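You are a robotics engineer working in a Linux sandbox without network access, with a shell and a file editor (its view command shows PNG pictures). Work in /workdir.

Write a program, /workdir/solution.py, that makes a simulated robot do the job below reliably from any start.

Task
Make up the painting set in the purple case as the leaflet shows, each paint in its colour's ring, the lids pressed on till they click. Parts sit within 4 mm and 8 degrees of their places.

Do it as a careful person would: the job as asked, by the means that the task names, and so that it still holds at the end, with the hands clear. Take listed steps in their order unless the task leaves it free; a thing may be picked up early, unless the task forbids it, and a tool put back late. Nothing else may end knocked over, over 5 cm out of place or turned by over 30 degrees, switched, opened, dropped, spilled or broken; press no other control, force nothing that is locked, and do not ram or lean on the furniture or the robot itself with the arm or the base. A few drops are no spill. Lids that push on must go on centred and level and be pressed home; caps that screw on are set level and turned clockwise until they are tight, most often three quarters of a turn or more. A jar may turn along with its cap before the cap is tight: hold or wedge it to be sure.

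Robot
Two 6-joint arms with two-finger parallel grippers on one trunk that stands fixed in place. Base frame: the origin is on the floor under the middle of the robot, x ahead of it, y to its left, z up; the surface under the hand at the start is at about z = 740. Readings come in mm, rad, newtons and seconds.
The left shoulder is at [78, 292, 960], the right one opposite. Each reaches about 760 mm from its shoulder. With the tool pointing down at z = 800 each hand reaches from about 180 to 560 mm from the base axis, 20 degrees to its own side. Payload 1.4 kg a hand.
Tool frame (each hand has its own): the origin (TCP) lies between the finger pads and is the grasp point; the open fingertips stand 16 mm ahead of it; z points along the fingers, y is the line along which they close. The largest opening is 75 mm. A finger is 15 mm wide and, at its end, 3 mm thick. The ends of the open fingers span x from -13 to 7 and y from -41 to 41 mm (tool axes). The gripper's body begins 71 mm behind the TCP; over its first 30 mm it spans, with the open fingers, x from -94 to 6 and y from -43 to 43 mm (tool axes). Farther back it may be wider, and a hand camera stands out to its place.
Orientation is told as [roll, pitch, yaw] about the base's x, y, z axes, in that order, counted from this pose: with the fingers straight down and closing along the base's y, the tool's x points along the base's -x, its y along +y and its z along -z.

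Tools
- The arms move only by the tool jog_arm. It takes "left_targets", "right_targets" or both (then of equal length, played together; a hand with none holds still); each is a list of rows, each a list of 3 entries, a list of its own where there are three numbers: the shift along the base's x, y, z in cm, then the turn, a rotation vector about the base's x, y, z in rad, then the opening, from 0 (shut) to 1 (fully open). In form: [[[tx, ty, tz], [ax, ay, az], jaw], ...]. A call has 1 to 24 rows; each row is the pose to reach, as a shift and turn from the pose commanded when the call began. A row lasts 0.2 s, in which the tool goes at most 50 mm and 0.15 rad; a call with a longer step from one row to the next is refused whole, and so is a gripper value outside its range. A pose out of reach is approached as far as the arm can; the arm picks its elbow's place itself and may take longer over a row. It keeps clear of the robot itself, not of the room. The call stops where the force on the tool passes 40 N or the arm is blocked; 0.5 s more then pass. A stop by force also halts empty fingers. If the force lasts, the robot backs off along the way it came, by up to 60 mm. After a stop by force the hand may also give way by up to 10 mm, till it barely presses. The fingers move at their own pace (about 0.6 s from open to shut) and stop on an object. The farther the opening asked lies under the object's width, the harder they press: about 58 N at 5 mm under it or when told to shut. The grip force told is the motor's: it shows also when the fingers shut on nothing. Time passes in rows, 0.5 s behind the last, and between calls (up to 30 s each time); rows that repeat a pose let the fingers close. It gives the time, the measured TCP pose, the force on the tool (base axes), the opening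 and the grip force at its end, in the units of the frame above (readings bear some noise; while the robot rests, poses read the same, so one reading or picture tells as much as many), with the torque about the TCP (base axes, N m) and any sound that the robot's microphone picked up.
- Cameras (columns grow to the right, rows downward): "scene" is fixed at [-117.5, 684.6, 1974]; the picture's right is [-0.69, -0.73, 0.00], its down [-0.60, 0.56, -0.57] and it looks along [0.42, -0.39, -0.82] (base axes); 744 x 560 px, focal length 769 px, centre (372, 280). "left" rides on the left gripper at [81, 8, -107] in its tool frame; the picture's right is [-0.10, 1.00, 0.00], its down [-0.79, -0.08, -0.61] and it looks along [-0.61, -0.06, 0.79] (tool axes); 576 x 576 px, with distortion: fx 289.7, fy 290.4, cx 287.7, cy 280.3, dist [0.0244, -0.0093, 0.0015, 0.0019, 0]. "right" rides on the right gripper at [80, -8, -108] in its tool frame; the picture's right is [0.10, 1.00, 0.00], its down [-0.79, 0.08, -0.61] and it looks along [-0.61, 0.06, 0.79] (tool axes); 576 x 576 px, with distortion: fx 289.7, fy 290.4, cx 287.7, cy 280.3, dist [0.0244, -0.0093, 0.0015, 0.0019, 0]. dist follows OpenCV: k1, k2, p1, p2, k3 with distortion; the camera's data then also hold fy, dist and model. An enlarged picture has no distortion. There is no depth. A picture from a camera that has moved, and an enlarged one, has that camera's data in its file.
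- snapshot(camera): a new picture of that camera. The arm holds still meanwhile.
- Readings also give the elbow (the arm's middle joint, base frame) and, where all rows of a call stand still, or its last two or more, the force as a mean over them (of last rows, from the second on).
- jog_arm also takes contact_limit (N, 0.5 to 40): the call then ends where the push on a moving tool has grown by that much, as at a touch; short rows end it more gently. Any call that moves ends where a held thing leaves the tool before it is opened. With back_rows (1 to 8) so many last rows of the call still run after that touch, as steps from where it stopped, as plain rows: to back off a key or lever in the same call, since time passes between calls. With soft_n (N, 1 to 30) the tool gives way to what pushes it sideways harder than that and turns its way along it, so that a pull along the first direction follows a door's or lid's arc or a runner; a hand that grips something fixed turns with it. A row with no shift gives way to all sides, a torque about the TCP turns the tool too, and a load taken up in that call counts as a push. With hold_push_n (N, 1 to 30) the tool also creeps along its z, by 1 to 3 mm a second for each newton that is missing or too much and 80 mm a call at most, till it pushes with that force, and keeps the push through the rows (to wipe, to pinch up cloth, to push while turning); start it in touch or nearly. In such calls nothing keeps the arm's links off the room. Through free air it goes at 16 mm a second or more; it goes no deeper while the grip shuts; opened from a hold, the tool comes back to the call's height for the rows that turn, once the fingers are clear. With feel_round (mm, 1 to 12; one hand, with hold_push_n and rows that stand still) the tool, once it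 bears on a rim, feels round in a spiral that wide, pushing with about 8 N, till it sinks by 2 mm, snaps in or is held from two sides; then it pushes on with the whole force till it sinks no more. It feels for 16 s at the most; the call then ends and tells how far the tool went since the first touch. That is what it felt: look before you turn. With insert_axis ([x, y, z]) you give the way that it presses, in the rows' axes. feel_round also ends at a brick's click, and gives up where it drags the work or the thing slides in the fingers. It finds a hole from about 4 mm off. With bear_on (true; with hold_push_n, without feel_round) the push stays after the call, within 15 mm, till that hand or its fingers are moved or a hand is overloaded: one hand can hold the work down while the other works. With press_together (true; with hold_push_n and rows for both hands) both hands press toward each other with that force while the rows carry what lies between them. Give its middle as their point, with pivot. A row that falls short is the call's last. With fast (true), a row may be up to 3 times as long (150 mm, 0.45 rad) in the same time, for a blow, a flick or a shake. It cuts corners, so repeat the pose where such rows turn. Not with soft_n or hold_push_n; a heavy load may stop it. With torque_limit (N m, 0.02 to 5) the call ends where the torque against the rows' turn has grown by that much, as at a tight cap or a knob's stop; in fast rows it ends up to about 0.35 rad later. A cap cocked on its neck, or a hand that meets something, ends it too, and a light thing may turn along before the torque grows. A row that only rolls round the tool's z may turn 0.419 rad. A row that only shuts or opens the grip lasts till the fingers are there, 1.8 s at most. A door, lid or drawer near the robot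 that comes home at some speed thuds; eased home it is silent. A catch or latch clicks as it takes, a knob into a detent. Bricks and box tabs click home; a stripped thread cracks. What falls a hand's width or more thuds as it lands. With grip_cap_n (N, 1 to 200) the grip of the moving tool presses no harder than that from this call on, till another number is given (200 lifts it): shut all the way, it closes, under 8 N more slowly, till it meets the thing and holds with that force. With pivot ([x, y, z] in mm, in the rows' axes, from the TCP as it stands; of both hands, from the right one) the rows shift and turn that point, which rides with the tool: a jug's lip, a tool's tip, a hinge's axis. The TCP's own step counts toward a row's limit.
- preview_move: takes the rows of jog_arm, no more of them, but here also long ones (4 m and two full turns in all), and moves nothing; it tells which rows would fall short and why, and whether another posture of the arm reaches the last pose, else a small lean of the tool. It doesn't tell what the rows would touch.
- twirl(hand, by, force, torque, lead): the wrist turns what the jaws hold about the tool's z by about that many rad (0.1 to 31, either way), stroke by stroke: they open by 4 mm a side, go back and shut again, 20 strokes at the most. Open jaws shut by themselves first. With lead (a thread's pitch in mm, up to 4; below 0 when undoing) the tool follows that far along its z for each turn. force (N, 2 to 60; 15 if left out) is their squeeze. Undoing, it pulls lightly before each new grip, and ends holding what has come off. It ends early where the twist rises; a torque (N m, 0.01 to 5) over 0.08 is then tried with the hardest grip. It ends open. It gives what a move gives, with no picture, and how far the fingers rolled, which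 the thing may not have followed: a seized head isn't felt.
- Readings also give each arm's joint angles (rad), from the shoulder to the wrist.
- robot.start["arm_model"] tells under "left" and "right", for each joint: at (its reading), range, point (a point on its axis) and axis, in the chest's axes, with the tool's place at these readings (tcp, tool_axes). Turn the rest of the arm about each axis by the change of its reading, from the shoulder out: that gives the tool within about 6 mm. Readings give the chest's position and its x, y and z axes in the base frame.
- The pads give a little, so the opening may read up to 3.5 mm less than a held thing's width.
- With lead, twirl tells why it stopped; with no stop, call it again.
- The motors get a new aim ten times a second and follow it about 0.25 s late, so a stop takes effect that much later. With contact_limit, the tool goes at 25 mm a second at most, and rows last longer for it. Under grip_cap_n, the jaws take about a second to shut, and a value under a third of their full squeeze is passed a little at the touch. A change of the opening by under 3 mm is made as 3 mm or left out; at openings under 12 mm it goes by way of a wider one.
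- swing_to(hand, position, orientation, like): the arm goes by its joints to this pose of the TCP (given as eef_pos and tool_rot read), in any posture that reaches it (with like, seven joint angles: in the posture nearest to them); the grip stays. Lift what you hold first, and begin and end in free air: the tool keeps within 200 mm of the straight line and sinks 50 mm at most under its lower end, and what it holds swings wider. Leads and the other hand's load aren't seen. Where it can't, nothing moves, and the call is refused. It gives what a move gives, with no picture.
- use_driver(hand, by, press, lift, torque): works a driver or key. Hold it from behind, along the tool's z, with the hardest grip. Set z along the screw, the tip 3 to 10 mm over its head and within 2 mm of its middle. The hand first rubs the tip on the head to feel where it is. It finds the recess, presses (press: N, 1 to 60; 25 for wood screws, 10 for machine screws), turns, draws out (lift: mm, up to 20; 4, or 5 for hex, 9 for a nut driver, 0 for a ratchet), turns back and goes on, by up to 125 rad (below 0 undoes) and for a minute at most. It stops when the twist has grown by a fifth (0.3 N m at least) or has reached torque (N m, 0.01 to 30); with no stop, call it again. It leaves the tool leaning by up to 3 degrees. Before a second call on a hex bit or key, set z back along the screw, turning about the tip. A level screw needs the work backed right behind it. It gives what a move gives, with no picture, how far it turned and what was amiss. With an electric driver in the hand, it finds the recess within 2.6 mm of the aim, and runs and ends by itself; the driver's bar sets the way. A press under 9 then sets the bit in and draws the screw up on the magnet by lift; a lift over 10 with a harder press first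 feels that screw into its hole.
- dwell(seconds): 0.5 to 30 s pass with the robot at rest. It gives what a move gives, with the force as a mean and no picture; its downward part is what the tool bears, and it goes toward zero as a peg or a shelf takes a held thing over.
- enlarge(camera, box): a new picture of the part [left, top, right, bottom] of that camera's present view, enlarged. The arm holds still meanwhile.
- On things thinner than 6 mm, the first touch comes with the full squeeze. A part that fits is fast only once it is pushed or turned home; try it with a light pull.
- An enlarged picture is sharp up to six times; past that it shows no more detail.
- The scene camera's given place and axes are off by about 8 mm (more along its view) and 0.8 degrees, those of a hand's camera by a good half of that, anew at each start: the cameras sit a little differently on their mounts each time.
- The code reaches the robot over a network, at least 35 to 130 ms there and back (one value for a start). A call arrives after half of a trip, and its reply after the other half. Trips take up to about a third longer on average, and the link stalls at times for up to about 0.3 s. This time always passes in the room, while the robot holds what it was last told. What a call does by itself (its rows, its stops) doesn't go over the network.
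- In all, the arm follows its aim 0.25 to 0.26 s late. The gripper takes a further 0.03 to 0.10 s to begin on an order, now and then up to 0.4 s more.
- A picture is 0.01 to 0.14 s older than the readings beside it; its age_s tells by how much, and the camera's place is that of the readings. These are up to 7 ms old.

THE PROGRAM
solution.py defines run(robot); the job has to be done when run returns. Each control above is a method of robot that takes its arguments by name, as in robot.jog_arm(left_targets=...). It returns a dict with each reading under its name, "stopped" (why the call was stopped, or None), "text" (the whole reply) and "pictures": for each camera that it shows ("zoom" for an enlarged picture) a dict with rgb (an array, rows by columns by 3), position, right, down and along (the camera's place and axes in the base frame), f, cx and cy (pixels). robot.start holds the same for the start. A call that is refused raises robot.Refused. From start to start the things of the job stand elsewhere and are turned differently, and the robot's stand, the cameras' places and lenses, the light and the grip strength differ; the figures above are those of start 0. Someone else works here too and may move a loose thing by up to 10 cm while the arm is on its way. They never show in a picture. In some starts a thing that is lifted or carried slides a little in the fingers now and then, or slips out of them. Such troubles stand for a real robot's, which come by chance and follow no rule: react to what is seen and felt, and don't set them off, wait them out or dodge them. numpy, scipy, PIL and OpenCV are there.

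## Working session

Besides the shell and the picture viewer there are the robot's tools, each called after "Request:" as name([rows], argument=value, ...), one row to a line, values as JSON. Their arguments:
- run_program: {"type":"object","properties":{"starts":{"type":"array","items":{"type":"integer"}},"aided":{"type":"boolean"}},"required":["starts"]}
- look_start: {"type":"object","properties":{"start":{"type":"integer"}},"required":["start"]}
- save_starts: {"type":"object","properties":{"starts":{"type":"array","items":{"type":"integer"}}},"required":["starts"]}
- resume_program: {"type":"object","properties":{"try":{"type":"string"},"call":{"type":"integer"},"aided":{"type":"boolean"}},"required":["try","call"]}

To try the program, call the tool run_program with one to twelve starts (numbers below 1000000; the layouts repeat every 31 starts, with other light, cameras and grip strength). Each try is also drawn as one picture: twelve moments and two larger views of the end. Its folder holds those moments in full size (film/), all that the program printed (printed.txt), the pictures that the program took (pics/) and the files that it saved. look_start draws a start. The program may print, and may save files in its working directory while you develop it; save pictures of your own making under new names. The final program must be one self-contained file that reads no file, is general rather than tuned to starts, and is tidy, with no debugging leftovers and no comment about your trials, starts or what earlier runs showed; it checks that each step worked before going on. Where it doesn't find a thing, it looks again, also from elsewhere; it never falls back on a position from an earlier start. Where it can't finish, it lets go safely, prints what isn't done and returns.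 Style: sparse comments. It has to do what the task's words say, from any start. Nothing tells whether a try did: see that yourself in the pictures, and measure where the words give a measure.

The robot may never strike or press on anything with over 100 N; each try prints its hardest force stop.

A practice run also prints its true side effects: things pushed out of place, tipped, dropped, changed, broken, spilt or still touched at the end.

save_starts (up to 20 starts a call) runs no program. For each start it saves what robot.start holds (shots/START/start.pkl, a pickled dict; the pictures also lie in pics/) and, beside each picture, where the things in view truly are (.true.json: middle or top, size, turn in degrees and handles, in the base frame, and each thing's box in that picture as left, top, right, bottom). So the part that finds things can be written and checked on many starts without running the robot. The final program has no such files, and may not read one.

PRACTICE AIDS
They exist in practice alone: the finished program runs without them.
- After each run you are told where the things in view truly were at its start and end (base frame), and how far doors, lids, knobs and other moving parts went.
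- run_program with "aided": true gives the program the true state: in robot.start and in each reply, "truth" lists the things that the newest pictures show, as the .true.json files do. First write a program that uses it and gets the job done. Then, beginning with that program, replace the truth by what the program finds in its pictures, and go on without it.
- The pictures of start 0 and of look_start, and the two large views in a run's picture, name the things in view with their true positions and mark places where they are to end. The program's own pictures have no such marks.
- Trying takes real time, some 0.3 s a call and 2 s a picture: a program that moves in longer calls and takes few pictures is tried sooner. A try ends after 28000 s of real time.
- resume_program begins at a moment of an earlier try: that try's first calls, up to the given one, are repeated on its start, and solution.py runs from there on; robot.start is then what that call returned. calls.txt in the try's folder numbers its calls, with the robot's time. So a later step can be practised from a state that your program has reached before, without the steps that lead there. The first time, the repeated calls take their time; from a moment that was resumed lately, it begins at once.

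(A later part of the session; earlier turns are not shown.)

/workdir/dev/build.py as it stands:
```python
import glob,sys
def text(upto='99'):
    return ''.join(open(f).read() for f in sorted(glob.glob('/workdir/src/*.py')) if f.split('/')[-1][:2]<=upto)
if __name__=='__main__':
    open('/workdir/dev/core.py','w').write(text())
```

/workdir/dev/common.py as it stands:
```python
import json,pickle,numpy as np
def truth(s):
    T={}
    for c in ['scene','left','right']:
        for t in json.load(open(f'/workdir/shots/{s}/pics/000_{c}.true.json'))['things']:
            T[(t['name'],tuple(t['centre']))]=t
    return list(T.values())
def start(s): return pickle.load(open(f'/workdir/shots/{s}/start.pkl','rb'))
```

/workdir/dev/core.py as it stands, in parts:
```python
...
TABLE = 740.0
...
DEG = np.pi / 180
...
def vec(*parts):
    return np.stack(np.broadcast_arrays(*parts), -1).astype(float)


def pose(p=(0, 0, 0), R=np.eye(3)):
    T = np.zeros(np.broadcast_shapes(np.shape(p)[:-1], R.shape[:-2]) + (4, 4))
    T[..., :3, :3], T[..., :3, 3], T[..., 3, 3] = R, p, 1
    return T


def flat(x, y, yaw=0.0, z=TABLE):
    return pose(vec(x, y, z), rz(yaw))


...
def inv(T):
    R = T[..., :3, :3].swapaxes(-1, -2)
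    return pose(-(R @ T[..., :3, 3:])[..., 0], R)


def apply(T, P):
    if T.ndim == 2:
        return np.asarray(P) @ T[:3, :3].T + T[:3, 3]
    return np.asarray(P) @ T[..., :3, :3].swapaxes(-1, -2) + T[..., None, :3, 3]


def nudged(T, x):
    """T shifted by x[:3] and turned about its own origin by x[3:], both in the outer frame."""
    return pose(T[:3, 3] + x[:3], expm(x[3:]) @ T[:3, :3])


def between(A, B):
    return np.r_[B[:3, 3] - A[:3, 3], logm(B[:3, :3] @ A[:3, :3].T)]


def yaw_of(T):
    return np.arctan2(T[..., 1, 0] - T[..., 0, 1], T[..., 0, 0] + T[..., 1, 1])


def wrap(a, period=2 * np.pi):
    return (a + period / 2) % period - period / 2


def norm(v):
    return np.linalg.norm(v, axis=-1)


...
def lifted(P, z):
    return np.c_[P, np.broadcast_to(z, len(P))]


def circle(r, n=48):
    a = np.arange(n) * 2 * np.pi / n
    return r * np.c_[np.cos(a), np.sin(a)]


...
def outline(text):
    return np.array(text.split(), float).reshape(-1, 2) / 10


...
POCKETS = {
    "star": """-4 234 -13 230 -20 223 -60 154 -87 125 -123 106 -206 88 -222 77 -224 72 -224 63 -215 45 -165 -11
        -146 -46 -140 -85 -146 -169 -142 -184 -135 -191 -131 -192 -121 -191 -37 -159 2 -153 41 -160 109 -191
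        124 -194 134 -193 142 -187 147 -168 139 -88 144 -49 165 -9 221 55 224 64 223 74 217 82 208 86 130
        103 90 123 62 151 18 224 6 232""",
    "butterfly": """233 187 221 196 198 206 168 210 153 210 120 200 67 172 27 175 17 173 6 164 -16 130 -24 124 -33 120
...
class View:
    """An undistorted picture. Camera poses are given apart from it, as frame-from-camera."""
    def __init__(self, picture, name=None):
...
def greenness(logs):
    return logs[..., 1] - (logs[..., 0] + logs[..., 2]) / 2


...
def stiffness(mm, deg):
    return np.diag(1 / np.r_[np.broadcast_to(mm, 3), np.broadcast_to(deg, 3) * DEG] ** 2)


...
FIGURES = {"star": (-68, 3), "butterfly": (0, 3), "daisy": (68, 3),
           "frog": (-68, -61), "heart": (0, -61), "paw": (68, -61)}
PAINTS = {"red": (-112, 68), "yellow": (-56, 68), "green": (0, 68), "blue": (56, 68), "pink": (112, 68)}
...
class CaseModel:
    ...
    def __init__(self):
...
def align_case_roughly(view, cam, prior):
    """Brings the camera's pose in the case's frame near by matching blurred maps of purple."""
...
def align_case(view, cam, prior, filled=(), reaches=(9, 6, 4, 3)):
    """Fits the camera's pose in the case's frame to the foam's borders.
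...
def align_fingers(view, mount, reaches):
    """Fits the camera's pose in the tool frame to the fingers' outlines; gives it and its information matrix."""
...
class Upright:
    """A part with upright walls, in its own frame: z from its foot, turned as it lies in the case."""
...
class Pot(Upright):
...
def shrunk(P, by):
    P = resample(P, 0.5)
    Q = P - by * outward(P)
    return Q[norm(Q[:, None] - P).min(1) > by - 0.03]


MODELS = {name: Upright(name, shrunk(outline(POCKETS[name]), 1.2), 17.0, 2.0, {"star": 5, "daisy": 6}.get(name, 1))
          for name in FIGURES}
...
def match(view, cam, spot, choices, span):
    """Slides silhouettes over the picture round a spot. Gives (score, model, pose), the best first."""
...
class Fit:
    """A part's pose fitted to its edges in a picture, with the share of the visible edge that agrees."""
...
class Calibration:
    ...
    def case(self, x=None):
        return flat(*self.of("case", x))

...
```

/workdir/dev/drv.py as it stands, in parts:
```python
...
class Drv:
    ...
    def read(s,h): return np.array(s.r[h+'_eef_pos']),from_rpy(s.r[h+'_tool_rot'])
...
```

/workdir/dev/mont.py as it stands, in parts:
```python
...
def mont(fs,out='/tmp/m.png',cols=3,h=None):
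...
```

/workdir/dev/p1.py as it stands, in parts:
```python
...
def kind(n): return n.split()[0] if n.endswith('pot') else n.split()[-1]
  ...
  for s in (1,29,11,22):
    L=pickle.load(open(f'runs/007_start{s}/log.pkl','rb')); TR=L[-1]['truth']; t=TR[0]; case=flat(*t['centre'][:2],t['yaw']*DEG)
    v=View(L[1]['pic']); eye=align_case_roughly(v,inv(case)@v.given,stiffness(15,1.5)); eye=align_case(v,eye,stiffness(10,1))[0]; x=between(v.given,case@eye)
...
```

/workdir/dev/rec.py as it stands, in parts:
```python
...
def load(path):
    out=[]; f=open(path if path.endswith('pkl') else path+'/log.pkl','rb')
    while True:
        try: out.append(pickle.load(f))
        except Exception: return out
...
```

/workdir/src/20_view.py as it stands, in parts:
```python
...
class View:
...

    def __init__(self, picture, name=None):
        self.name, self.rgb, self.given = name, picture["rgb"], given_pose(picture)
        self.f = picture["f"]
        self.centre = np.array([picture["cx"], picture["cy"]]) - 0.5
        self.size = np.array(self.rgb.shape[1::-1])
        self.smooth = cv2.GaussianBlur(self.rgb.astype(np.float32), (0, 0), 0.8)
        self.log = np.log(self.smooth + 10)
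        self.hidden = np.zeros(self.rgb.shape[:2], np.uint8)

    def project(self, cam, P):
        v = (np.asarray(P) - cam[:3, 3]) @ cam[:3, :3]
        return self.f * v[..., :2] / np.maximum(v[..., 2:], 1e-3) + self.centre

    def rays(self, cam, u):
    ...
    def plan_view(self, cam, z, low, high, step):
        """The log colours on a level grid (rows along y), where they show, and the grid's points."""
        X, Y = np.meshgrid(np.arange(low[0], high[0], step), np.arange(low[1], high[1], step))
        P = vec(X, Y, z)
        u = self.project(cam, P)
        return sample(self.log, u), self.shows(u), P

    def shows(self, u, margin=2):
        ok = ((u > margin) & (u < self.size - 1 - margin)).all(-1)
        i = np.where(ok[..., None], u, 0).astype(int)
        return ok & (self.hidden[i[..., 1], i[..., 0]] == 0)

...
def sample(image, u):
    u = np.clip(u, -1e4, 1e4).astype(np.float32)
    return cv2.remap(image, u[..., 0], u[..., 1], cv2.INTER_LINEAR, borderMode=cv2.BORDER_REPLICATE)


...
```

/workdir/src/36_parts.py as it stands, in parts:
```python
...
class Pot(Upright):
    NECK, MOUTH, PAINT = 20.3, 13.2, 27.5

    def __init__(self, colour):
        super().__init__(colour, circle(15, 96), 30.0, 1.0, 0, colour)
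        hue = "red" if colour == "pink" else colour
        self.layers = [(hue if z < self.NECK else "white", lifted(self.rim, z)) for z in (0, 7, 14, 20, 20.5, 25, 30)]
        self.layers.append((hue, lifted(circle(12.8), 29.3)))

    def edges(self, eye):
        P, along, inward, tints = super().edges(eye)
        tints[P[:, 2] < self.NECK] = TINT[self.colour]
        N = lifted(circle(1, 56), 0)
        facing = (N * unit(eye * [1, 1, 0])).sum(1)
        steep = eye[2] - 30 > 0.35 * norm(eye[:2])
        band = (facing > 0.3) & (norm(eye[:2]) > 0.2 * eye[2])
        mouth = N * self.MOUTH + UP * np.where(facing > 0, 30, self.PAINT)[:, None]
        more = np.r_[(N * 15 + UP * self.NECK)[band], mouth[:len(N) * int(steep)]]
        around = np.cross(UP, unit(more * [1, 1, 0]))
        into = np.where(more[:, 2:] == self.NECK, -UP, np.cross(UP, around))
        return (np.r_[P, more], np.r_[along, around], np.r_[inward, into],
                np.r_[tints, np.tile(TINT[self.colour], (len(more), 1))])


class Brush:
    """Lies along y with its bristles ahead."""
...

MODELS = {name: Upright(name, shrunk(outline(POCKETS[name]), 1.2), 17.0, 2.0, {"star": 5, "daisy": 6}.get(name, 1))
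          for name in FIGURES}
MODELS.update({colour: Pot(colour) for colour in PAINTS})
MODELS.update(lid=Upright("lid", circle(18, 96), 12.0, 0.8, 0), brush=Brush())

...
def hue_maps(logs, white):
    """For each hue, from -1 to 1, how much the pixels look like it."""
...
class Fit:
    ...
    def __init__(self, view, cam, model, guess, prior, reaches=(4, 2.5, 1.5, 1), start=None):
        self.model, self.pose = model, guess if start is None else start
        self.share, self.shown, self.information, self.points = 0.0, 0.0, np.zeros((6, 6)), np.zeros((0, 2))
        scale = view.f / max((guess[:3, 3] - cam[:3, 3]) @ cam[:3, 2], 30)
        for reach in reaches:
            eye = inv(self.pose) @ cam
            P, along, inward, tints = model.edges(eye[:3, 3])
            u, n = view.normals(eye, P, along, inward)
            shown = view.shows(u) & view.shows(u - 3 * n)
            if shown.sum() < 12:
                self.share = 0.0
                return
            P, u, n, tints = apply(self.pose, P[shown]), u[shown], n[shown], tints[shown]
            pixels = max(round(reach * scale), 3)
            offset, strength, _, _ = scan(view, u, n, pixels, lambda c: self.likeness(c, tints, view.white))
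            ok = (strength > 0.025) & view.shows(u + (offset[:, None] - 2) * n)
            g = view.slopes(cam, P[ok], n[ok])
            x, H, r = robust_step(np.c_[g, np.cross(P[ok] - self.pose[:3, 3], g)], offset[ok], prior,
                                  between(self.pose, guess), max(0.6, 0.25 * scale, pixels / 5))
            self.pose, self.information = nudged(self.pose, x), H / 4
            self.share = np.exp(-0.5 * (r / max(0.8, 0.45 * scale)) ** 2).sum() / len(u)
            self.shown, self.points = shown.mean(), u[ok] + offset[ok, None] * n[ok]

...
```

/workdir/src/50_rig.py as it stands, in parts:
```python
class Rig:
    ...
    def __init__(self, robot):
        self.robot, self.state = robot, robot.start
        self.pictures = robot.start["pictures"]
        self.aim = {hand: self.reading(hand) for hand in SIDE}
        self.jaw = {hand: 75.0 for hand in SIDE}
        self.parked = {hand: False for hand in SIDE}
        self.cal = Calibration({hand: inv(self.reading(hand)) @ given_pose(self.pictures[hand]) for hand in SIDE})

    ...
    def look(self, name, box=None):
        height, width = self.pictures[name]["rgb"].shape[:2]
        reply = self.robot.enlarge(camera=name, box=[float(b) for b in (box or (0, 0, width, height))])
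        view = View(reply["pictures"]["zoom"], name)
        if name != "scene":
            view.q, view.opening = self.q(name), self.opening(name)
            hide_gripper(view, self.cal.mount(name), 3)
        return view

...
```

View /tmp/m.png

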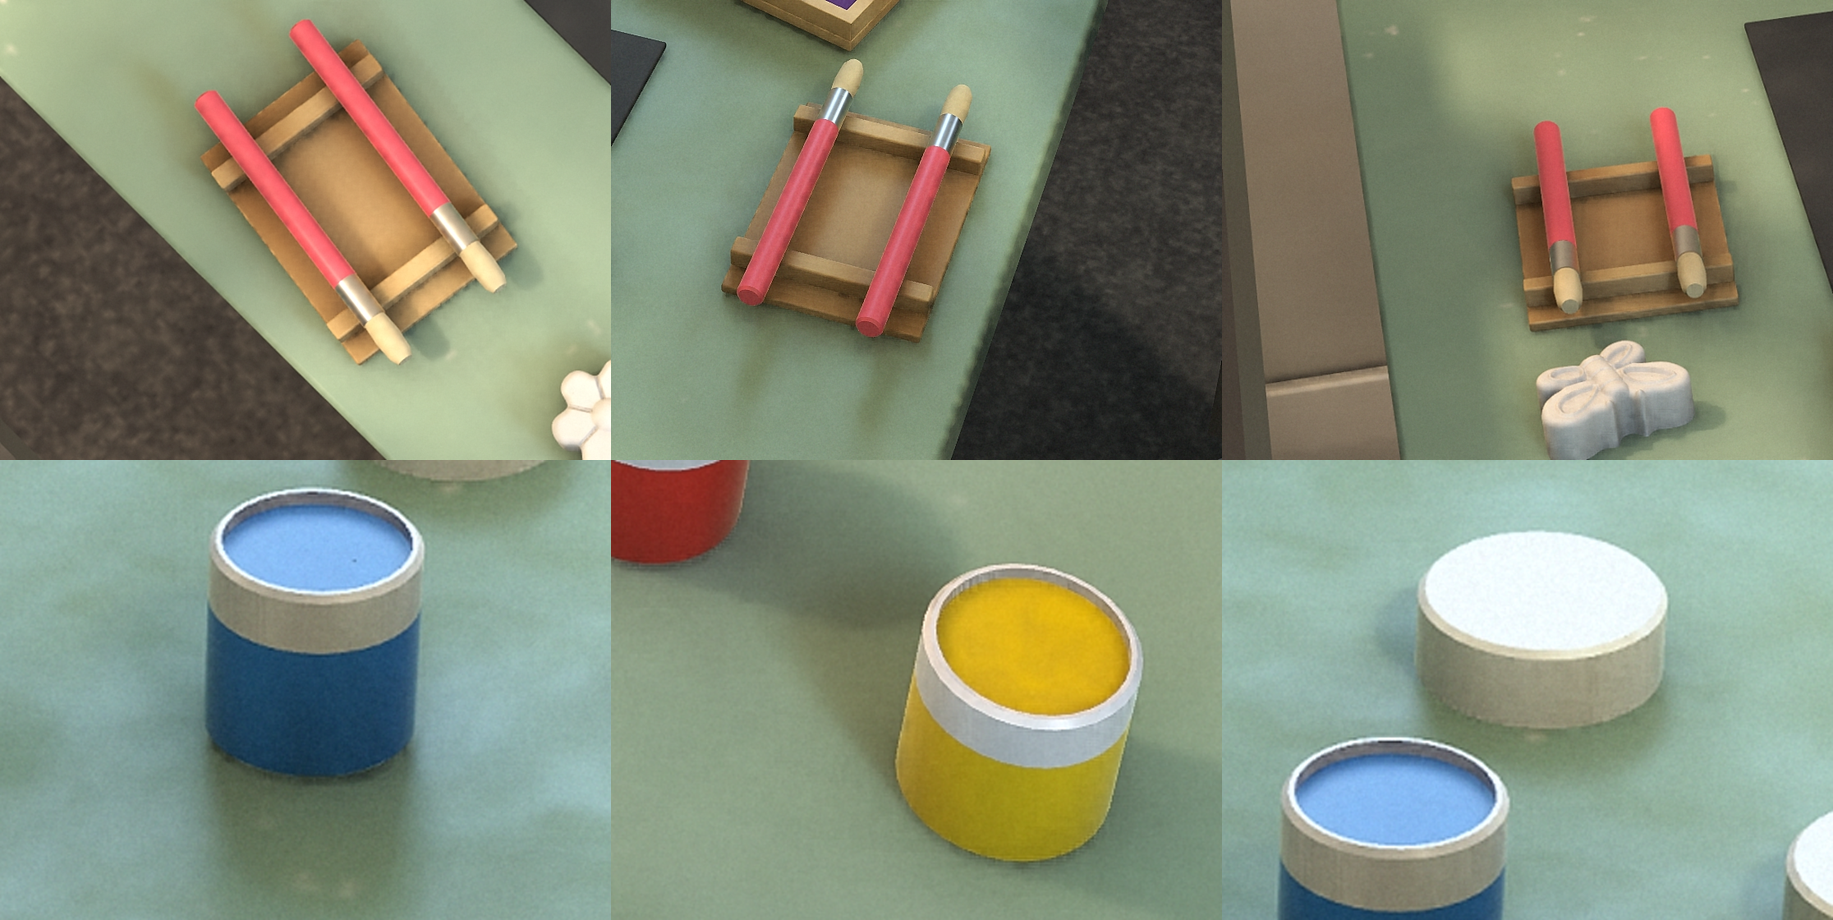

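```bash
cd /workdir && sed -i "s/TR=L\[-1\]\['truth'\]/TR=L[-1]/" dev/p1.py && python3 dev/p1.py | cut -c1-130 && echo ok
```

```text
1 star 1018 [-0.55 -2.48 -0.01 -0.3 ] 0.89 top [0.02 0.13 5.51] table [0.01 0.1  4.4 ]
1 butterfly 1644 [-2.59 -1.24  0.22 -0.39] 0.91 top [0.03 0.17 5.44] table [0.15 0.16 5.15]
1 daisy 1232 [-0.82 -0.97  0.2  -0.  ] 0.9 top [0.02 0.15 5.43] table [0.15 0.13 5.16]
1 frog 1642 [-1.08 -2.11  0.22  0.36] 0.94 top [0.03 0.18 5.5 ] table [0.15 0.16 5.21]
1 heart 2479 [-0.95 -0.55  0.62 -0.52] 0.71 top [0.02 0.19 5.49] table [0.16 0.17 5.1 ]
1 paw 1579 [-0.51  0.87  0.07  0.19] 0.83 top [0.03 0.13 5.5 ] table [0.15 0.13 5.13]
1 red 770 [ 1.01  0.22 -0.08  5.32] 0.86 top [-0.57  1.4   4.56] table [0.13 0.05 5.13]
1 yellow 662 [ 1.05 -0.22 -0.02 -0.48] 0.86 top [0.72 1.8  4.89] table [0.14 0.02 5.18]
1 green 612 [ 0.86 -0.82  0.16  1.84] 0.79 top [ 0.74 -0.13  4.72] table [0.13 0.03 5.16]
1 blue 905 [ 1.09  0.43 -0.07 -9.19] 0.86 top [ 0.1  -1.12  4.94] table [ 0.13 -0.02  5.21]
1 pink 786 [ 0.78 -0.66 -0.08 -2.27] 0.83 top [-0.31  0.36  5.29] table [0.15 0.04 5.14]
1 brush 1109 [-0.99 -1.58  0.12  0.4 ] 0.81 top [-0.26  0.76  4.92] table [-0.14  0.29  4.91]
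1 brush 1110 [-0.3  -1.42  0.12  0.44] 0.81 top [-0.29  0.77  4.9 ] table [-0.04  0.34  5.  ]
1 lid 889 [ 0.97 -0.76 -0.17 28.63] 0.58 top [0.03 0.06 5.56] table [0.14 0.08 5.16]
1 lid 975 [-0.42  0.8  -0.14  3.26] 0.44 top [0.02 0.06 5.55] table [0.14 0.03 5.21]
29 butterfly 1699 [ 1.16 -0.83  0.29 -0.59] 0.9 top [0.04 0.21 5.15] table [0.18 0.18 4.87]
29 yellow 723 [-0.98  0.18 -0.09 -1.73] 0.89 top [0.71 1.78 4.56] table [0.14 0.02 4.85]
29 blue 960 [-3.29 -0.8  -0.11 -0.43] 0.83 top [ 0.13 -1.13  4.63] table [0.15 0.   4.9 ]
29 lid 920 [-1.98  0.95 -0.14  9.73] 0.45 top [0.02 0.1  5.28] table [0.15 0.05 4.89]
29 lid 974 [-2.32 -0.42 -0.15  5.65] 0.48 top [0.02 0.08 5.27] table [0.15 0.01 4.91]
11 star 1085 [ 0.75 -1.5   0.26  0.07] 0.89 top [0.04 0.09 5.35] table [ 0.02 -0.01  4.39]
11 butterfly 1469 [ 3.07 -0.1   0.41 -0.44] 0.88 top [0.04 0.15 5.38] table [0.17 0.09 5.15]
11 daisy 1198 [ 2.25 -0.75 -0.   -0.37] 0.88 top [0.04 0.13 5.4 ] table [0.17 0.08 5.08]
11 frog 1506 [ 2.07  1.94  0.56 -0.66] 0.94 top [0.04 0.1  5.41] table [0.11 0.06 4.7 ]
11 heart 2249 [ 4.61  0.22  1.4  -2.93] 0.68 top [0.04 0.09 5.46] table [0.03 0.   4.41]
11 paw 1432 [ 2.26 -0.66  0.   -1.11] 0.84 top [0.04 0.11 5.41] table [0.17 0.08 5.07]
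11 red 907 [-0.77 -2.9  -0.86 20.12] 0.78 top [-0.31  0.38  5.05] table [ 0.12 -0.07  5.11]
11 yellow 807 [-2.24 -4.41 -0.87 12.19] 0.72 top [0.42 1.08 5.01] table [ 0.12 -0.1   5.21]
11 green 780 [-1.69 -1.59 -0.86 16.86] 0.8 top [ 0.46 -0.27  4.93] table [ 0.15 -0.04  5.1 ]
11 blue 894 [-0.57 -2.11 -0.73 20.31] 0.81 top [ 0.02 -0.58  5.24] table [ 0.12 -0.14  5.1 ]
11 pink 805 [-0.79 -3.59 -0.88 25.9 ] 0.77 top [-0.27  0.28  5.24] table [ 0.11 -0.1   5.19]
11 brush 895 [ 1.15  2.24 -0.1   0.08] 0.97 top [-0.31  0.71  4.74] table [-0.07  0.3   4.74]
11 brush 896 [ 1.16  2.01 -0.03  0.24] 0.97 top [-0.29  0.69  4.76] table [0.13 0.17 4.94]
11 lid 734 [-1.75 -0.11 -0.3  -0.03] 0.7 top [ 0.02 -0.05  5.56] table [ 0.13 -0.11  5.21]
11 lid 649 [-0.71 -1.45 -0.38  0.19] 0.7 top [0.03 0.02 5.48] table [ 0.14 -0.04  5.15]
22 butterfly 1286 [-2.13 -3.59  0.1   0.58] 0.91 top [0.01 0.18 5.35] table [0.15 0.18 4.99]
22 yellow 719 [ 3.69  2.29 -0.62 -6.64] 0.86 top [0.75 1.9  4.74] table [0.14 0.04 5.05]
22 blue 847 [ 3.09 -0.67 -0.52  2.57] 0.87 top [ 0.05 -1.02  4.81] table [0.15 0.   4.94]
22 lid 773 [ 3.01 -1.18 -0.24 11.35] 0.46 top [0.   0.09 5.52] table [0.13 0.02 5.1 ]
22 lid 729 [ 2.91  1.29 -0.24 21.9 ] 0.47 top [0.01 0.07 5.44] table [0.14 0.01 5.05]
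22 lid 761 [ 3.34  0.02 -0.36 34.25] 0.51 top [0.01 0.07 5.49] table [0.13 0.01 5.12]
ok
```

View /tmp/m.png

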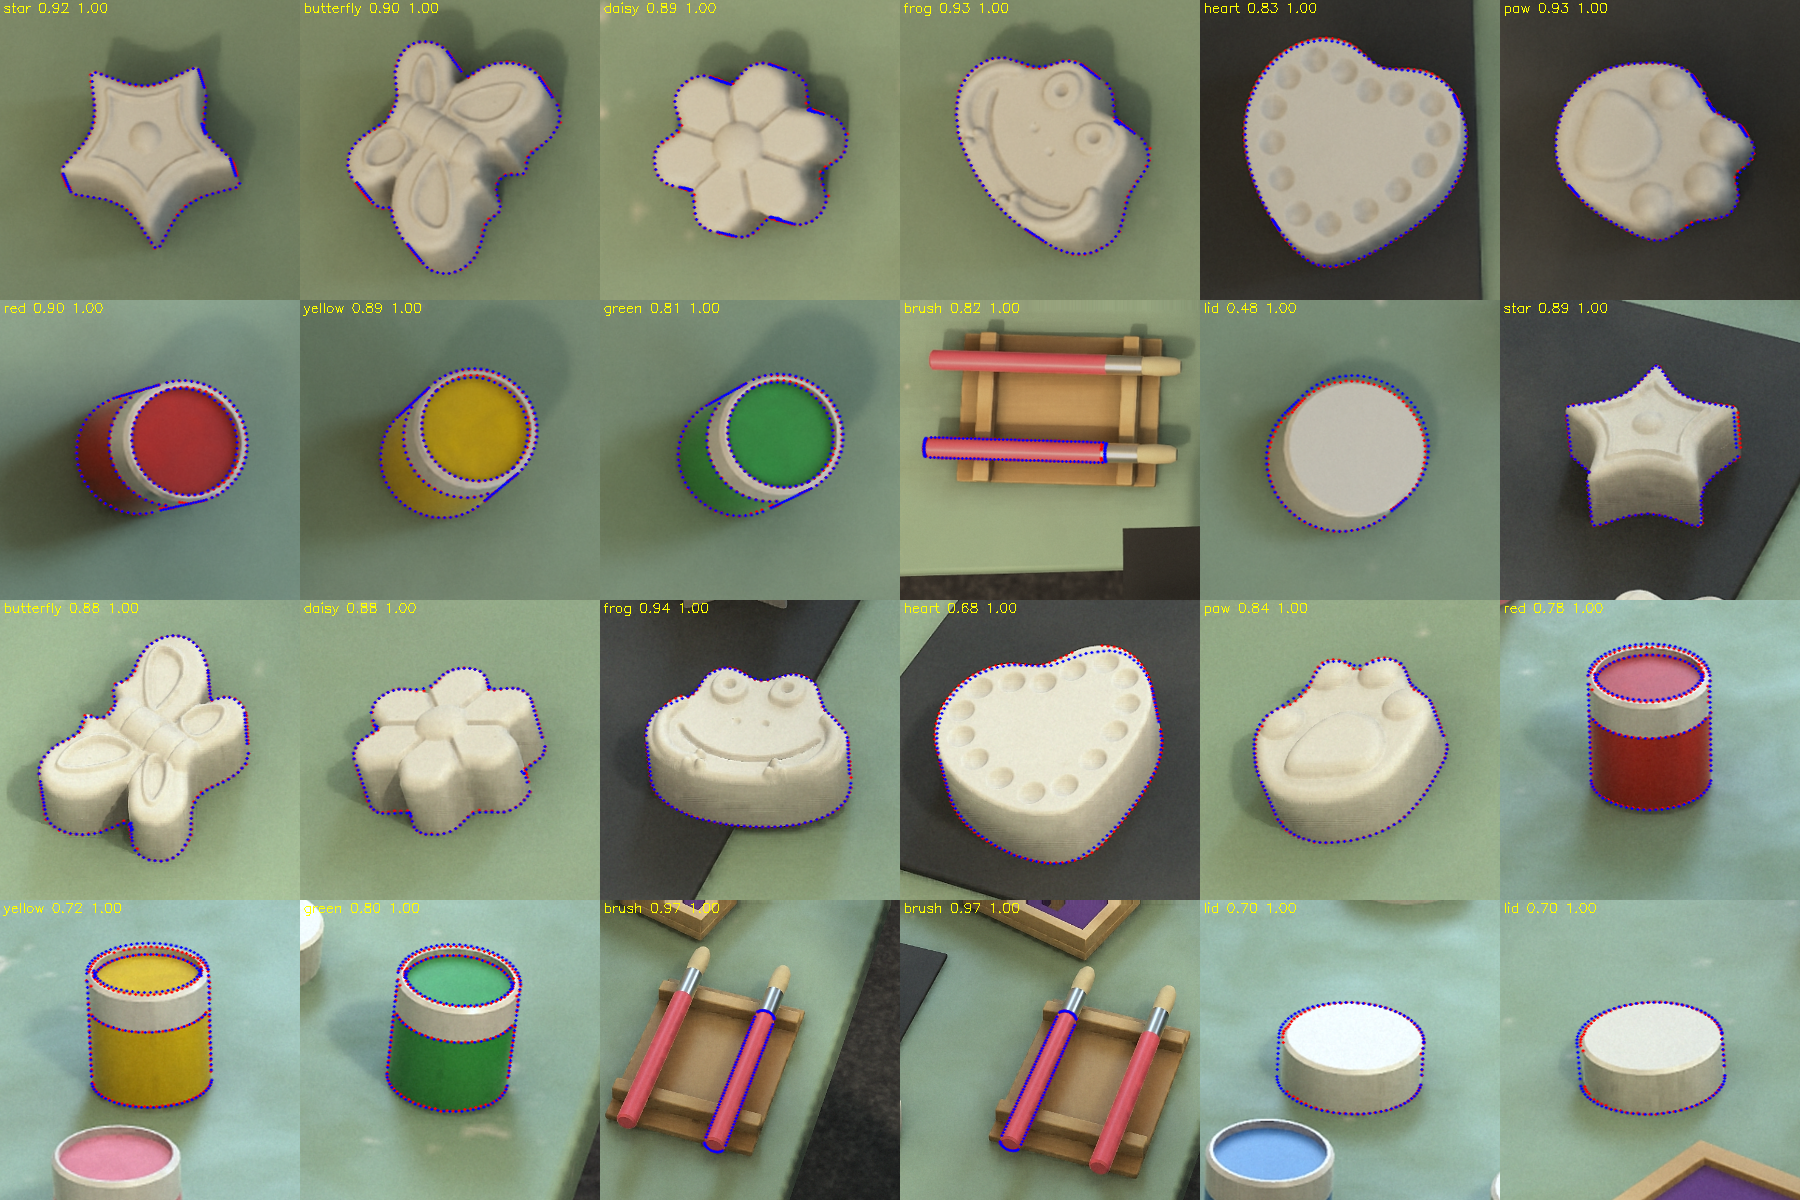

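```bash
cd /workdir && cat > dev/p2.py <<'EOF'
from p1 import *
from scipy.optimize import minimize
import core
obs={}
for s in (1,29,11,22):
    L=pickle.load(open(f'runs/007_start{s}/log.pkl','rb')); TR=L[-1]; t=TR[0]; case=flat(*t['centre'][:2],t['yaw']*DEG)
    v=View(L[1]['pic']); eye=align_case_roughly(v,inv(case)@v.given,stiffness(15,1.5)); eye=align_case(v,eye,stiffness(10,1))[0]; x=between(v.given,case@eye)
    for l,t in zip(L[8:-1],TR[1:]):
        v=View(l['pic']); cam=nudged(v.given,x); m=MODELS[kind(t['name'])]; v.white=np.array([5.45,5.42,5.35])
        T=flat(*t['centre'][:2],t['yaw']*DEG,t['foot_top_z'][0])
        F=match(v,cam,T[:3,3],[(m,yaw_of(T)+a) for a in ([0,np.pi] if m.name=='brush' else [0])],12)
        f=Fit(v,cam,m,F[0][2],stiffness([5,5,.5],[.5,.5,10])); obs.setdefault('pot' if m.name in PAINTS else m.name,[]).append((v,cam,f.pose,m.name))
def score(k,make): return np.mean([Fit(v,cam,make(n),T,stiffness([5,5,.5],[.5,.5,3]),(1.5,1,1)).share for v,cam,T,n in obs[k][:10]])
def opt(k,make,x0):
    x=np.array(x0,float); best=score(k,lambda n:make(n,x)); b0=best
    for st in (.4,.2,.2,.1):
        for i in range(len(x)):
            for sg in(1,-1):
                while True:
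                    y=x.copy(); y[i]+=sg*st; sc=score(k,lambda n:make(n,y))
                    if sc>best+1e-4: x,best=y,sc
                    else: break
    print(k,x,round(b0,3),round(best,3),flush=True)
for k in FIGURES: opt(k,lambda n,x:Upright(n,shrunk(outline(POCKETS[n]),x[0]),x[1],max(x[2],.1),1),[1.2,17,2])
opt('lid',lambda n,x:Upright(n,circle(x[0],96),x[1],max(x[2],.1),0),[17.6,12,1.2])
def pot(n,x):
    p=Pot(n); Upright.__init__(p,n,circle(x[0],96),30.,x[1],0,n); p.NECK,p.MOUTH,p.PAINT=x[2:]; return p
opt('pot',pot,[15,1.5,20.3,13.2,27.5])
from common import *
for c in('scene','left','right'):
    R=[]
    for s in range(33):
        lg=np.log(start(s)['pictures'][c]['rgb']+10.).reshape(-1,3); g=greenness(lg); m=np.median(lg[(g>.08)&(g<.3)&(lg[:,1]>lg[:,0])&(lg.mean(1)>4.3)],0); R.append([greenness(m),m[0]-m[2],m.mean()])
    print(c,np.percentile(R,[0,10,50,90,100],axis=0).T.ravel())
EOF
PYTHONPATH=dev python3 dev/p2.py
```

```text
Traceback (most recent call last):
  File "/workdir/dev/p2.py", line 1, in <module>
    from p1 import *
  File "/workdir/dev/p1.py", line 2, in <module>
    from core import *; from mont import mont
    ^^^^^^^^^^^^^^^^^^
  File "/workdir/dev/core.py", line 2, in <module>
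    import cv2
ModuleNotFoundError: No module named 'cv2'
```

```bash
cd /workdir && python3 dev/p2.py
```

```text
star [ 1.  16.7  2.4] 0.897 0.933
butterfly [ 1. 16.  2.] 0.897 0.925
daisy [ 1.  16.1  2.8] 0.894 0.919
frog [ 1.1 16.7  2. ] 0.926 0.933
heart [ 1.1 18.7  1.8] 0.821 0.966
paw [ 1.1 15.7  1.6] 0.883 0.901
lid [17.5 11.6  1.3] 0.925 0.96
pot [15.   2.3 20.5 13.4 27.7] 0.864 0.904
scene [ 0.14  0.15  0.16  0.17  0.18 -0.06 -0.02  0.08  0.14  0.17  4.85  4.96  5.05  5.17  5.28]
left [0.14 0.14 0.15 0.17 0.18 0.   0.01 0.08 0.15 0.18 4.91 4.98 5.11 5.29 5.34]
right [ 0.13  0.14  0.15  0.16  0.18 -0.16 -0.07 -0.01  0.08  0.11  4.93  5.04  5.17  5.24  5.36]
```

```bash
cd /workdir && python3 - <<'EOF'
s=open('src/36_parts.py').read()
s=s.replace('''MODELS = {name: Upright(name, shrunk(outline(POCKETS[name]), 1.2), 17.0, 2.0, {"star": 5, "daisy": 6}.get(name, 1))
          for name in FIGURES}''','''MODELS = {name: Upright(name, shrunk(outline(POCKETS[name]), 1.05), height, rounding, symmetry)
          for name, height, rounding, symmetry in (("star", 16.7, 2.4, 5), ("butterfly", 16.1, 2.0, 1),
                                                   ("daisy", 16.1, 2.7, 6), ("frog", 16.7, 2.0, 1),
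                                                   ("heart", 18.4, 1.8, 1), ("paw", 15.9, 1.7, 1))}''')
s=s.replace('circle(18, 96), 12.0, 0.8, 0)','circle(17.5, 96), 11.7, 1.3, 0)').replace('20.3, 13.2, 27.5','20.5, 13.4, 27.7').replace('30.0, 1.0, 0, colour','30.0, 2.2, 0, colour')
s=s.replace('''        for reach in reaches:
            eye = inv(self.pose) @ cam''','''        if not model.symmetry:
            axis = np.r_[0, 0, 0, guess[:3, 2]]
            prior = prior + 1e6 * np.outer(axis, axis)
        for reach in reaches:
            eye = inv(self.pose) @ cam''')
s+='''

LYING = stiffness([15, 15, 2.5], [1.5, 1.5, 15])


def paint_of(view, cam, T):
    """Tells red from pink by the deepest colour, as glare pales the paint."""
    P = np.concatenate([lifted(circle(r, 16), z) for r, z in ((6, 28), (10, 28), (10, 10), (10, 16))])
    u = view.project(cam, apply(T, P))
    logs = sample(view.log, u[None])[0][view.shows(u)]
    return "red" if np.percentile(logs[:, 0] - logs[:, 1], 80) > 1.0 else "pink"


def best_fit(view, cam, spot, choices, span, tries=4):
    fits, found = [], match(view, cam, spot, choices, span)
    for score, model, T in found:
        if score < max(60, 0.7 * found[0][0]) or len(fits) == tries:
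            break
        period = 2 * np.pi / max(model.symmetry, 1)
        if not any(f.model is model and abs(wrap(yaw_of(f.pose) - yaw_of(T), period)) < 16 * DEG for f in fits):
            fits.append(Fit(view, cam, model, T, LYING))
            fits[-1].merit = fits[-1].share + 0.5 * score / found[0][0]
    best = max(fits, key=lambda f: f.merit, default=None)
    if best is None or best.share < 0.55 or best.shown < 0.5:
        return None
    if best.model.name in ("red", "pink"):
        best.model = MODELS[paint_of(view, cam, best.pose)]
    return best


def turns_of(model):
    period = 360 / model.symmetry if model.symmetry else 1
    return [(model, a * DEG) for a in np.arange(0, period, 12)]


def detect(view, cam, low, high, skip):
    """All the parts that show between two corners of the table, but for spots that `skip` turns down."""
    step = 2.0
    logs, shown, P = view.plan_view(cam, TABLE + 14, low, high, step)
    maps = {hue: np.where(shown, m, -1).astype(np.float32) for hue, m in hue_maps(logs, view.white).items()}
    reach = norm(vec(*np.mgrid[-30:31, -30:31])) * step
    disc, ring = [m.astype(np.float32) / m.sum() for m in (reach <= 11, abs(reach - 52) < 8)]
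    thing = cv2.filter2D(np.max([maps[hue] for hue in ("white", "red", "yellow", "green", "blue")], 0), -1, disc)
    bare = shown & ((abs(greenness(logs) - 0.17) < 0.08) & (logs[..., 1] > logs[..., 0])
                    | (logs.mean(-1) < view.white.mean() - 0.8))
    thing[cv2.filter2D(bare.astype(np.float32), -1, ring) < 0.25 * cv2.filter2D(shown.astype(np.float32), -1, ring)] = -1
    thing = cv2.GaussianBlur(thing, (0, 0), 3)
    choices = [c for name, model in MODELS.items() if name not in ("pink", "brush") for c in turns_of(model)]
    fits = []
    for _ in range(40):
        i = np.unravel_index(thing.argmax(), thing.shape)
        if thing[i] < 0.25:
            break
        fit = None if skip(P[i]) else best_fit(view, cam, np.r_[P[i][:2], TABLE], choices, 16)
        thing[norm(P - P[i]) < 22] = -1
        if fit and not any(norm(f.pose[:2, 3] - fit.pose[:2, 3]) < 20 for f in fits):
            fits.append(fit)
            thing[norm(P[..., :2] - fit.pose[:2, 3]) < fit.model.radius + 6] = -1
    count, labels = cv2.connectedComponents((maps["red"] > 0).astype(np.uint8))
    for label in range(1, count):
        points = P[labels == label]
        if 80 < len(points) < 600 and not skip(points.mean(0)):
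            middle, (w, h), angle = cv2.minAreaRect(points[:, :2].astype(np.float32))
            if max(w, h) > 50 and min(w, h) < 35:
                yaw = angle * DEG + (w > h) * np.pi / 2
                fits.append(best_fit(view, cam, np.r_[middle, TABLE + Brush.rest],
                                     [(MODELS["brush"], yaw + a) for a in (0, np.pi)], 35))
    return [f for f in fits if f]
'''
open('src/36_parts.py','w').write(s)
s=open('src/20_view.py').read()
s=s.replace('''        self.hidden = np.zeros(self.rgb.shape[:2], np.uint8)
''','''        self.hidden = np.zeros(self.rgb.shape[:2], np.uint8)
        some = self.log[::4, ::4]
        table = some[(abs(greenness(some) - 0.17) < 0.07) & (some[..., 1] > some[..., 0]) & (some.mean(-1) > 4.3)]
        self.light = np.percentile(table.mean(1), 65) + 0.28 if len(table) > 1500 else light
        self.white = self.light + np.array([0.04, 0.017, -0.057])
''').replace("def __init__(self, picture, name=None):","def __init__(self, picture, name=None, light=5.4):")
open('src/20_view.py','w').write(s)
s=open('src/50_rig.py').read()
s=s.replace('''View(reply["pictures"]["zoom"], name)
''','''View(reply["pictures"]["zoom"], name, self.light[name])
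        self.light[name] = view.light
''').replace('''        self.parked = {''','''        self.light = {name: View(picture).light for name, picture in self.pictures.items()}
        self.parked = {''')
open('src/50_rig.py','w').write(s)
EOF
python3 dev/build.py
cat > dev/p3.py <<'EOF'
from p1 import *; from rec import *; from common import truth
ims=[]
for s in (6,21,30,26):
    L=load(f'runs/011_start{s}'); i0=[i for i,l in enumerate(L) if l.get('tag')=='scene'][0]; x=L[i0]['x']; t0=time.time(); case=flat(*x[40:])
    TR=truth(s); got=[]
    for l in L[i0+1:i0+10]:
        v=View(pic(l)); cam=nudged(v.given,x[34:40])
        got+=detect(v,cam,(100,-700),(900,750),lambda p:(abs(apply(inv(case),p)[:2])<[165,109]).all())
    print(s,len(got),round(time.time()-t0,1),'s')
    out=[]
    for t in TR[1:]:
        near=[f for f in got if norm(f.pose[:2,3]-t['centre'][:2])<30]; got=[f for f in got if f not in near]
        out.append(kind(t['name'])+':'+','.join(('' if f.model.name==kind(t['name']) else '!!'+f.model.name)+f"{f.share:.2f}"+(f"/{wrap(yaw_of(f.pose)-t['yaw']*DEG,2*np.pi/f.model.symmetry)/DEG:.0f}" if f.model.symmetry else '') for f in near))
    print('  ',' '.join(out)); print('   other',[(f.model.name,round(f.share,2),f.pose[:2,3].round().tolist()) for f in got])
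    for i,l in enumerate(L):
        if l.get('tag')=='finger' and l['w']>74:
            v=View(pic(L[i-1])); v.opening=l['w']; m,H=align_fingers(v,l['mount'],(12,8,4,3)); print('   fingers',between(l['mount'],m)/[1,1,1,DEG,DEG,DEG],None if H is None else np.sqrt(np.diag(np.linalg.inv(H+stiffness(4,.4))))[:3])
EOF
python3 dev/p3.py | sed 's/np.float64//g'
```

```text
6 28 47.7 s
   star:0.86/-1,0.89/-1 butterfly:0.74/-1,0.68/-1 daisy:0.81/-0,0.85/-1 frog:0.81/-0,0.78/-1 heart:0.75/-3 paw:0.86/1,0.86/1,0.83/1 red:!!pink0.78 yellow:0.71,0.69 green:0.74,0.73 blue:0.76 pink:0.78 brush:0.98/0 brush:0.97/0,0.97/0 lid:0.69 lid:0.74,0.72
   other [('lid', (0.61), [278.0, -300.0]), ('lid', (0.76), [320.0, -155.0]), ('lid', (0.76), [470.0, -243.0])]
   fingers [-0.45  0.77 -1.2   0.01  0.22  0.14] [0.45 0.88 0.48]
   fingers [-0.18 -0.61 -0.52 -0.19  0.25  0.15] [0.41 0.83 0.45]
21 39 52.4 s
   star:0.82/0,0.79/1,0.93/0 butterfly:0.85/1 daisy: frog: heart:0.88/0 paw: red:0.82,0.84,0.84,0.86 yellow:0.82,0.84 green:0.78 blue:0.88,0.88,0.90 pink:0.87,0.88 brush:0.97/0,0.95/-0 brush: lid:0.93,0.92,0.92 lid:0.89,0.94
   other [('lid', (0.93), [540.0, -196.0]), ('lid', (0.96), [463.0, -170.0]), ('lid', (0.96), [299.0, -371.0]), ('paw', (0.88), [395.0, 182.0]), ('brush', (0.92), [183.0, 292.0]), ('frog', (0.79), [380.0, 444.0]), ('lid', (0.95), [541.0, -196.0]), ('lid', (0.95), [463.0, -171.0]), ('paw', (0.85), [395.0, 180.0]), ('daisy', (0.94), [416.0, 322.0]), ('frog', (0.76), [380.0, 443.0]), ('daisy', (0.95), [415.0, 318.0]), ('lid', (0.9), [541.0, -195.0]), ('lid', (0.92), [463.0, -170.0]), ('lid', (0.98), [299.0, -371.0])]
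   fingers [-2.56 -0.81  0.13 -0.11  0.31  0.07] [0.39 0.83 0.43]
   fingers [-0.32  1.14 -2.51  0.16  0.25  0.06] [0.5  0.88 0.58]
30 28 42.4 s
   star:0.91/0 butterfly:0.95/0,0.93/0 daisy:0.95/-1 frog:0.93/-1 heart:0.92/-0,0.95/-0 paw:0.95/-0,0.96/-1 red:0.90,0.90 yellow:0.88 green:0.80 blue:0.83,0.83 pink:0.89,0.87 brush:0.95/-1 brush:0.95/-1,0.96/-1 lid:0.87,0.87 lid:0.88
   other [('lid', (0.85), [375.0, -223.0]), ('lid', (0.85), [300.0, -136.0]), ('lid', (0.84), [239.0, -213.0]), ('lid', (0.85), [300.0, -137.0]), ('lid', (0.88), [374.0, -222.0])]
   fingers [-1.56  0.28 -0.81  0.    0.41 -0.06] [0.39 0.83 0.45]
   fingers [-0.47 -0.63 -0.97 -0.09  0.18  0.37] [0.43 0.84 0.48]
26 25 65.6 s
   star: butterfly: daisy: frog: heart:0.83/-1,0.86/-1,0.92/-1 paw: red:0.89,0.89 yellow:0.84,0.84 green:0.83,0.84 blue:0.87,0.90 pink:0.88,0.88 brush:0.72/-1,0.75/-1 brush: lid:0.94,0.94 lid:0.88,0.91
   other [('lid', (0.89), [266.0, -429.0]), ('frog', (0.55), [267.0, -75.0]), ('lid', (0.59), [240.0, -245.0]), ('lid', (0.92), [266.0, -429.0]), ('lid', (0.87), [551.0, -41.0]), ('lid', (0.95), [550.0, -41.0])]
   fingers [ 0.13 -0.29  0.71  0.08  0.27 -0.08] [0.37 0.79 0.42]
   fingers [-1.64 -1.36 -0.28 -0.08  0.26  0.05] [0.47 0.87 0.58]
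```

```bash
cd /workdir && python3 - <<'EOF'
import sys; sys.path.insert(0,'dev')
from p1 import *; from rec import *
L=load('runs/011_start26'); ims=[pic(L[2])['rgb']]
L=load('runs/011_start6'); i0=[i for i,l in enumerate(L) if l.get('tag')=='scene'][0]; x=L[i0]['x']
ims+=[pic(L[2])['rgb'],pic(L[i0+5])['rgb']]
mont(ims,cols=3,h=480)
for l in L[i0+1:i0+10]:
    v=View(pic(l)); cam=nudged(v.given,x[34:40])
    for f in detect(v,cam,(200,-300),(560,-100),lambda p:False):
        if f.model.name in('red','pink'):
            P = np.concatenate([lifted(circle(r, 6), z) for r, z in ((6, 28), (10, 10))]); print(f.pose[:3,3],sample(v.rgb,v.project(cam,apply(f.pose,P))[None])[0].tolist())
EOF
```

```text
[ 252.68 -243.02  736.08] [[232, 149, 168], [230, 147, 166], [226, 145, 164], [226, 143, 162], [229, 145, 164], [227, 144, 162], [140, 81, 80], [147, 82, 82], [159, 85, 84], [157, 83, 85], [149, 141, 120], [144, 140, 118]]
[ 503.91 -170.82  737.15] [[210, 129, 138], [201, 126, 136], [207, 133, 143], [212, 138, 148], [209, 132, 141], [205, 123, 132], [107, 33, 24], [113, 32, 22], [127, 35, 25], [140, 39, 29], [152, 145, 124], [146, 138, 117]]
```

View /tmp/m.png

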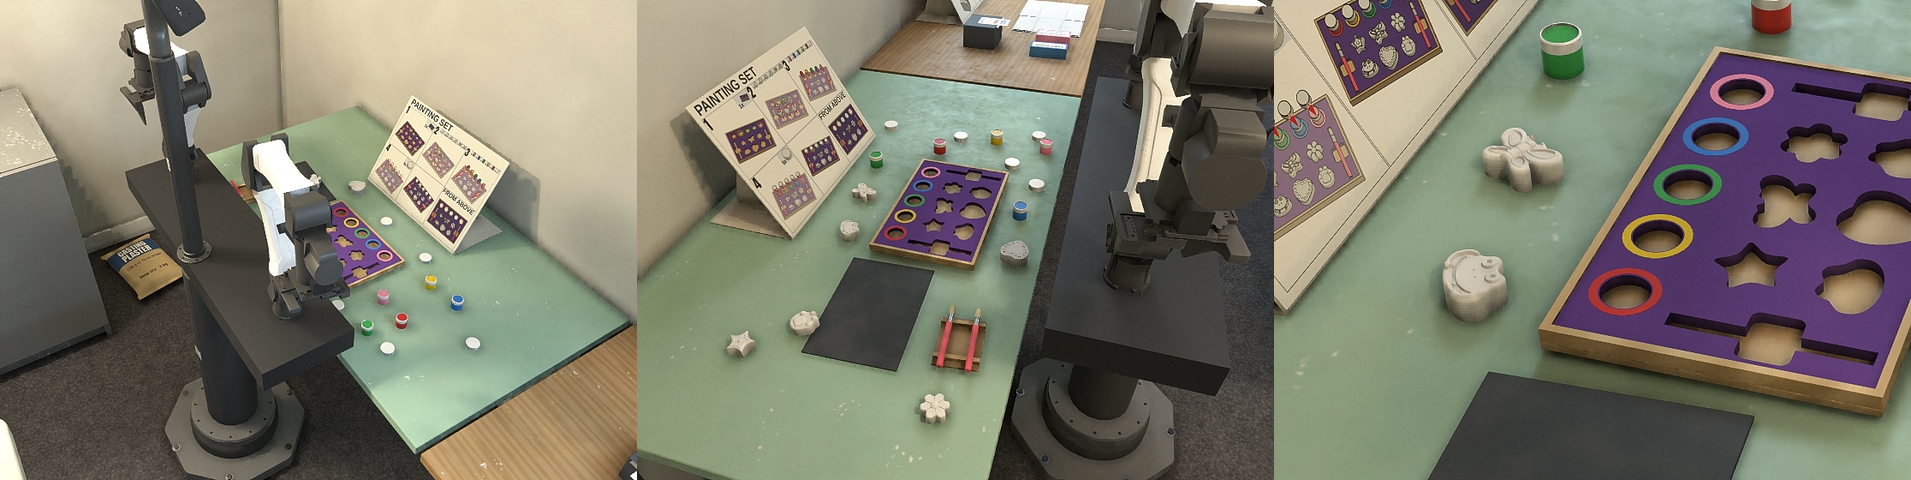

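```bash
cd /workdir && python3 - <<'EOF'
import sys; sys.path.insert(0,'dev')
from p1 import *; from common import *
ims=[]
for s in (0,1,2,5,7,8,9,10,13,16,17,18,20,23,27,28,29,30):
    v=View(start(s)['pictures']['scene']); TR=truth(s); t=TR[0]; case=flat(*t['centre'][:2],t['yaw']*DEG)
    eye=align_case_roughly(v,inv(case)@v.given,stiffness(15,1.5)); eye=align_case(v,eye,stiffness(10,1),reaches=(4,3,2))[0]; cam=case@eye
    X,Y=np.meshgrid(np.arange(1050,100,-4.),np.arange(800,-700,-4.),indexing='ij'); im=sample(v.rgb,v.project(cam,vec(X,Y,740)))
    f=lambda x,y:(int((800-y)/4),int((1050-x)/4))
    cv2.line(im,f(t['centre'][0]+230,t['centre'][1]-200),f(t['centre'][0]+230,t['centre'][1]+200),(255,0,0))
    for o in TR[1:]:
        d=min(np.hypot(o['centre'][0]-60,abs(o['centre'][1])-300),999); cv2.circle(im,f(*o['centre'][:2]),7,(255,0,255) if d>675 else (0,0,255))
    cv2.putText(im,str(s),(3,15),0,.6,(255,255,0)); ims.append(im)
mont(ims,cols=5)
EOF
```

```text
(no output)
```

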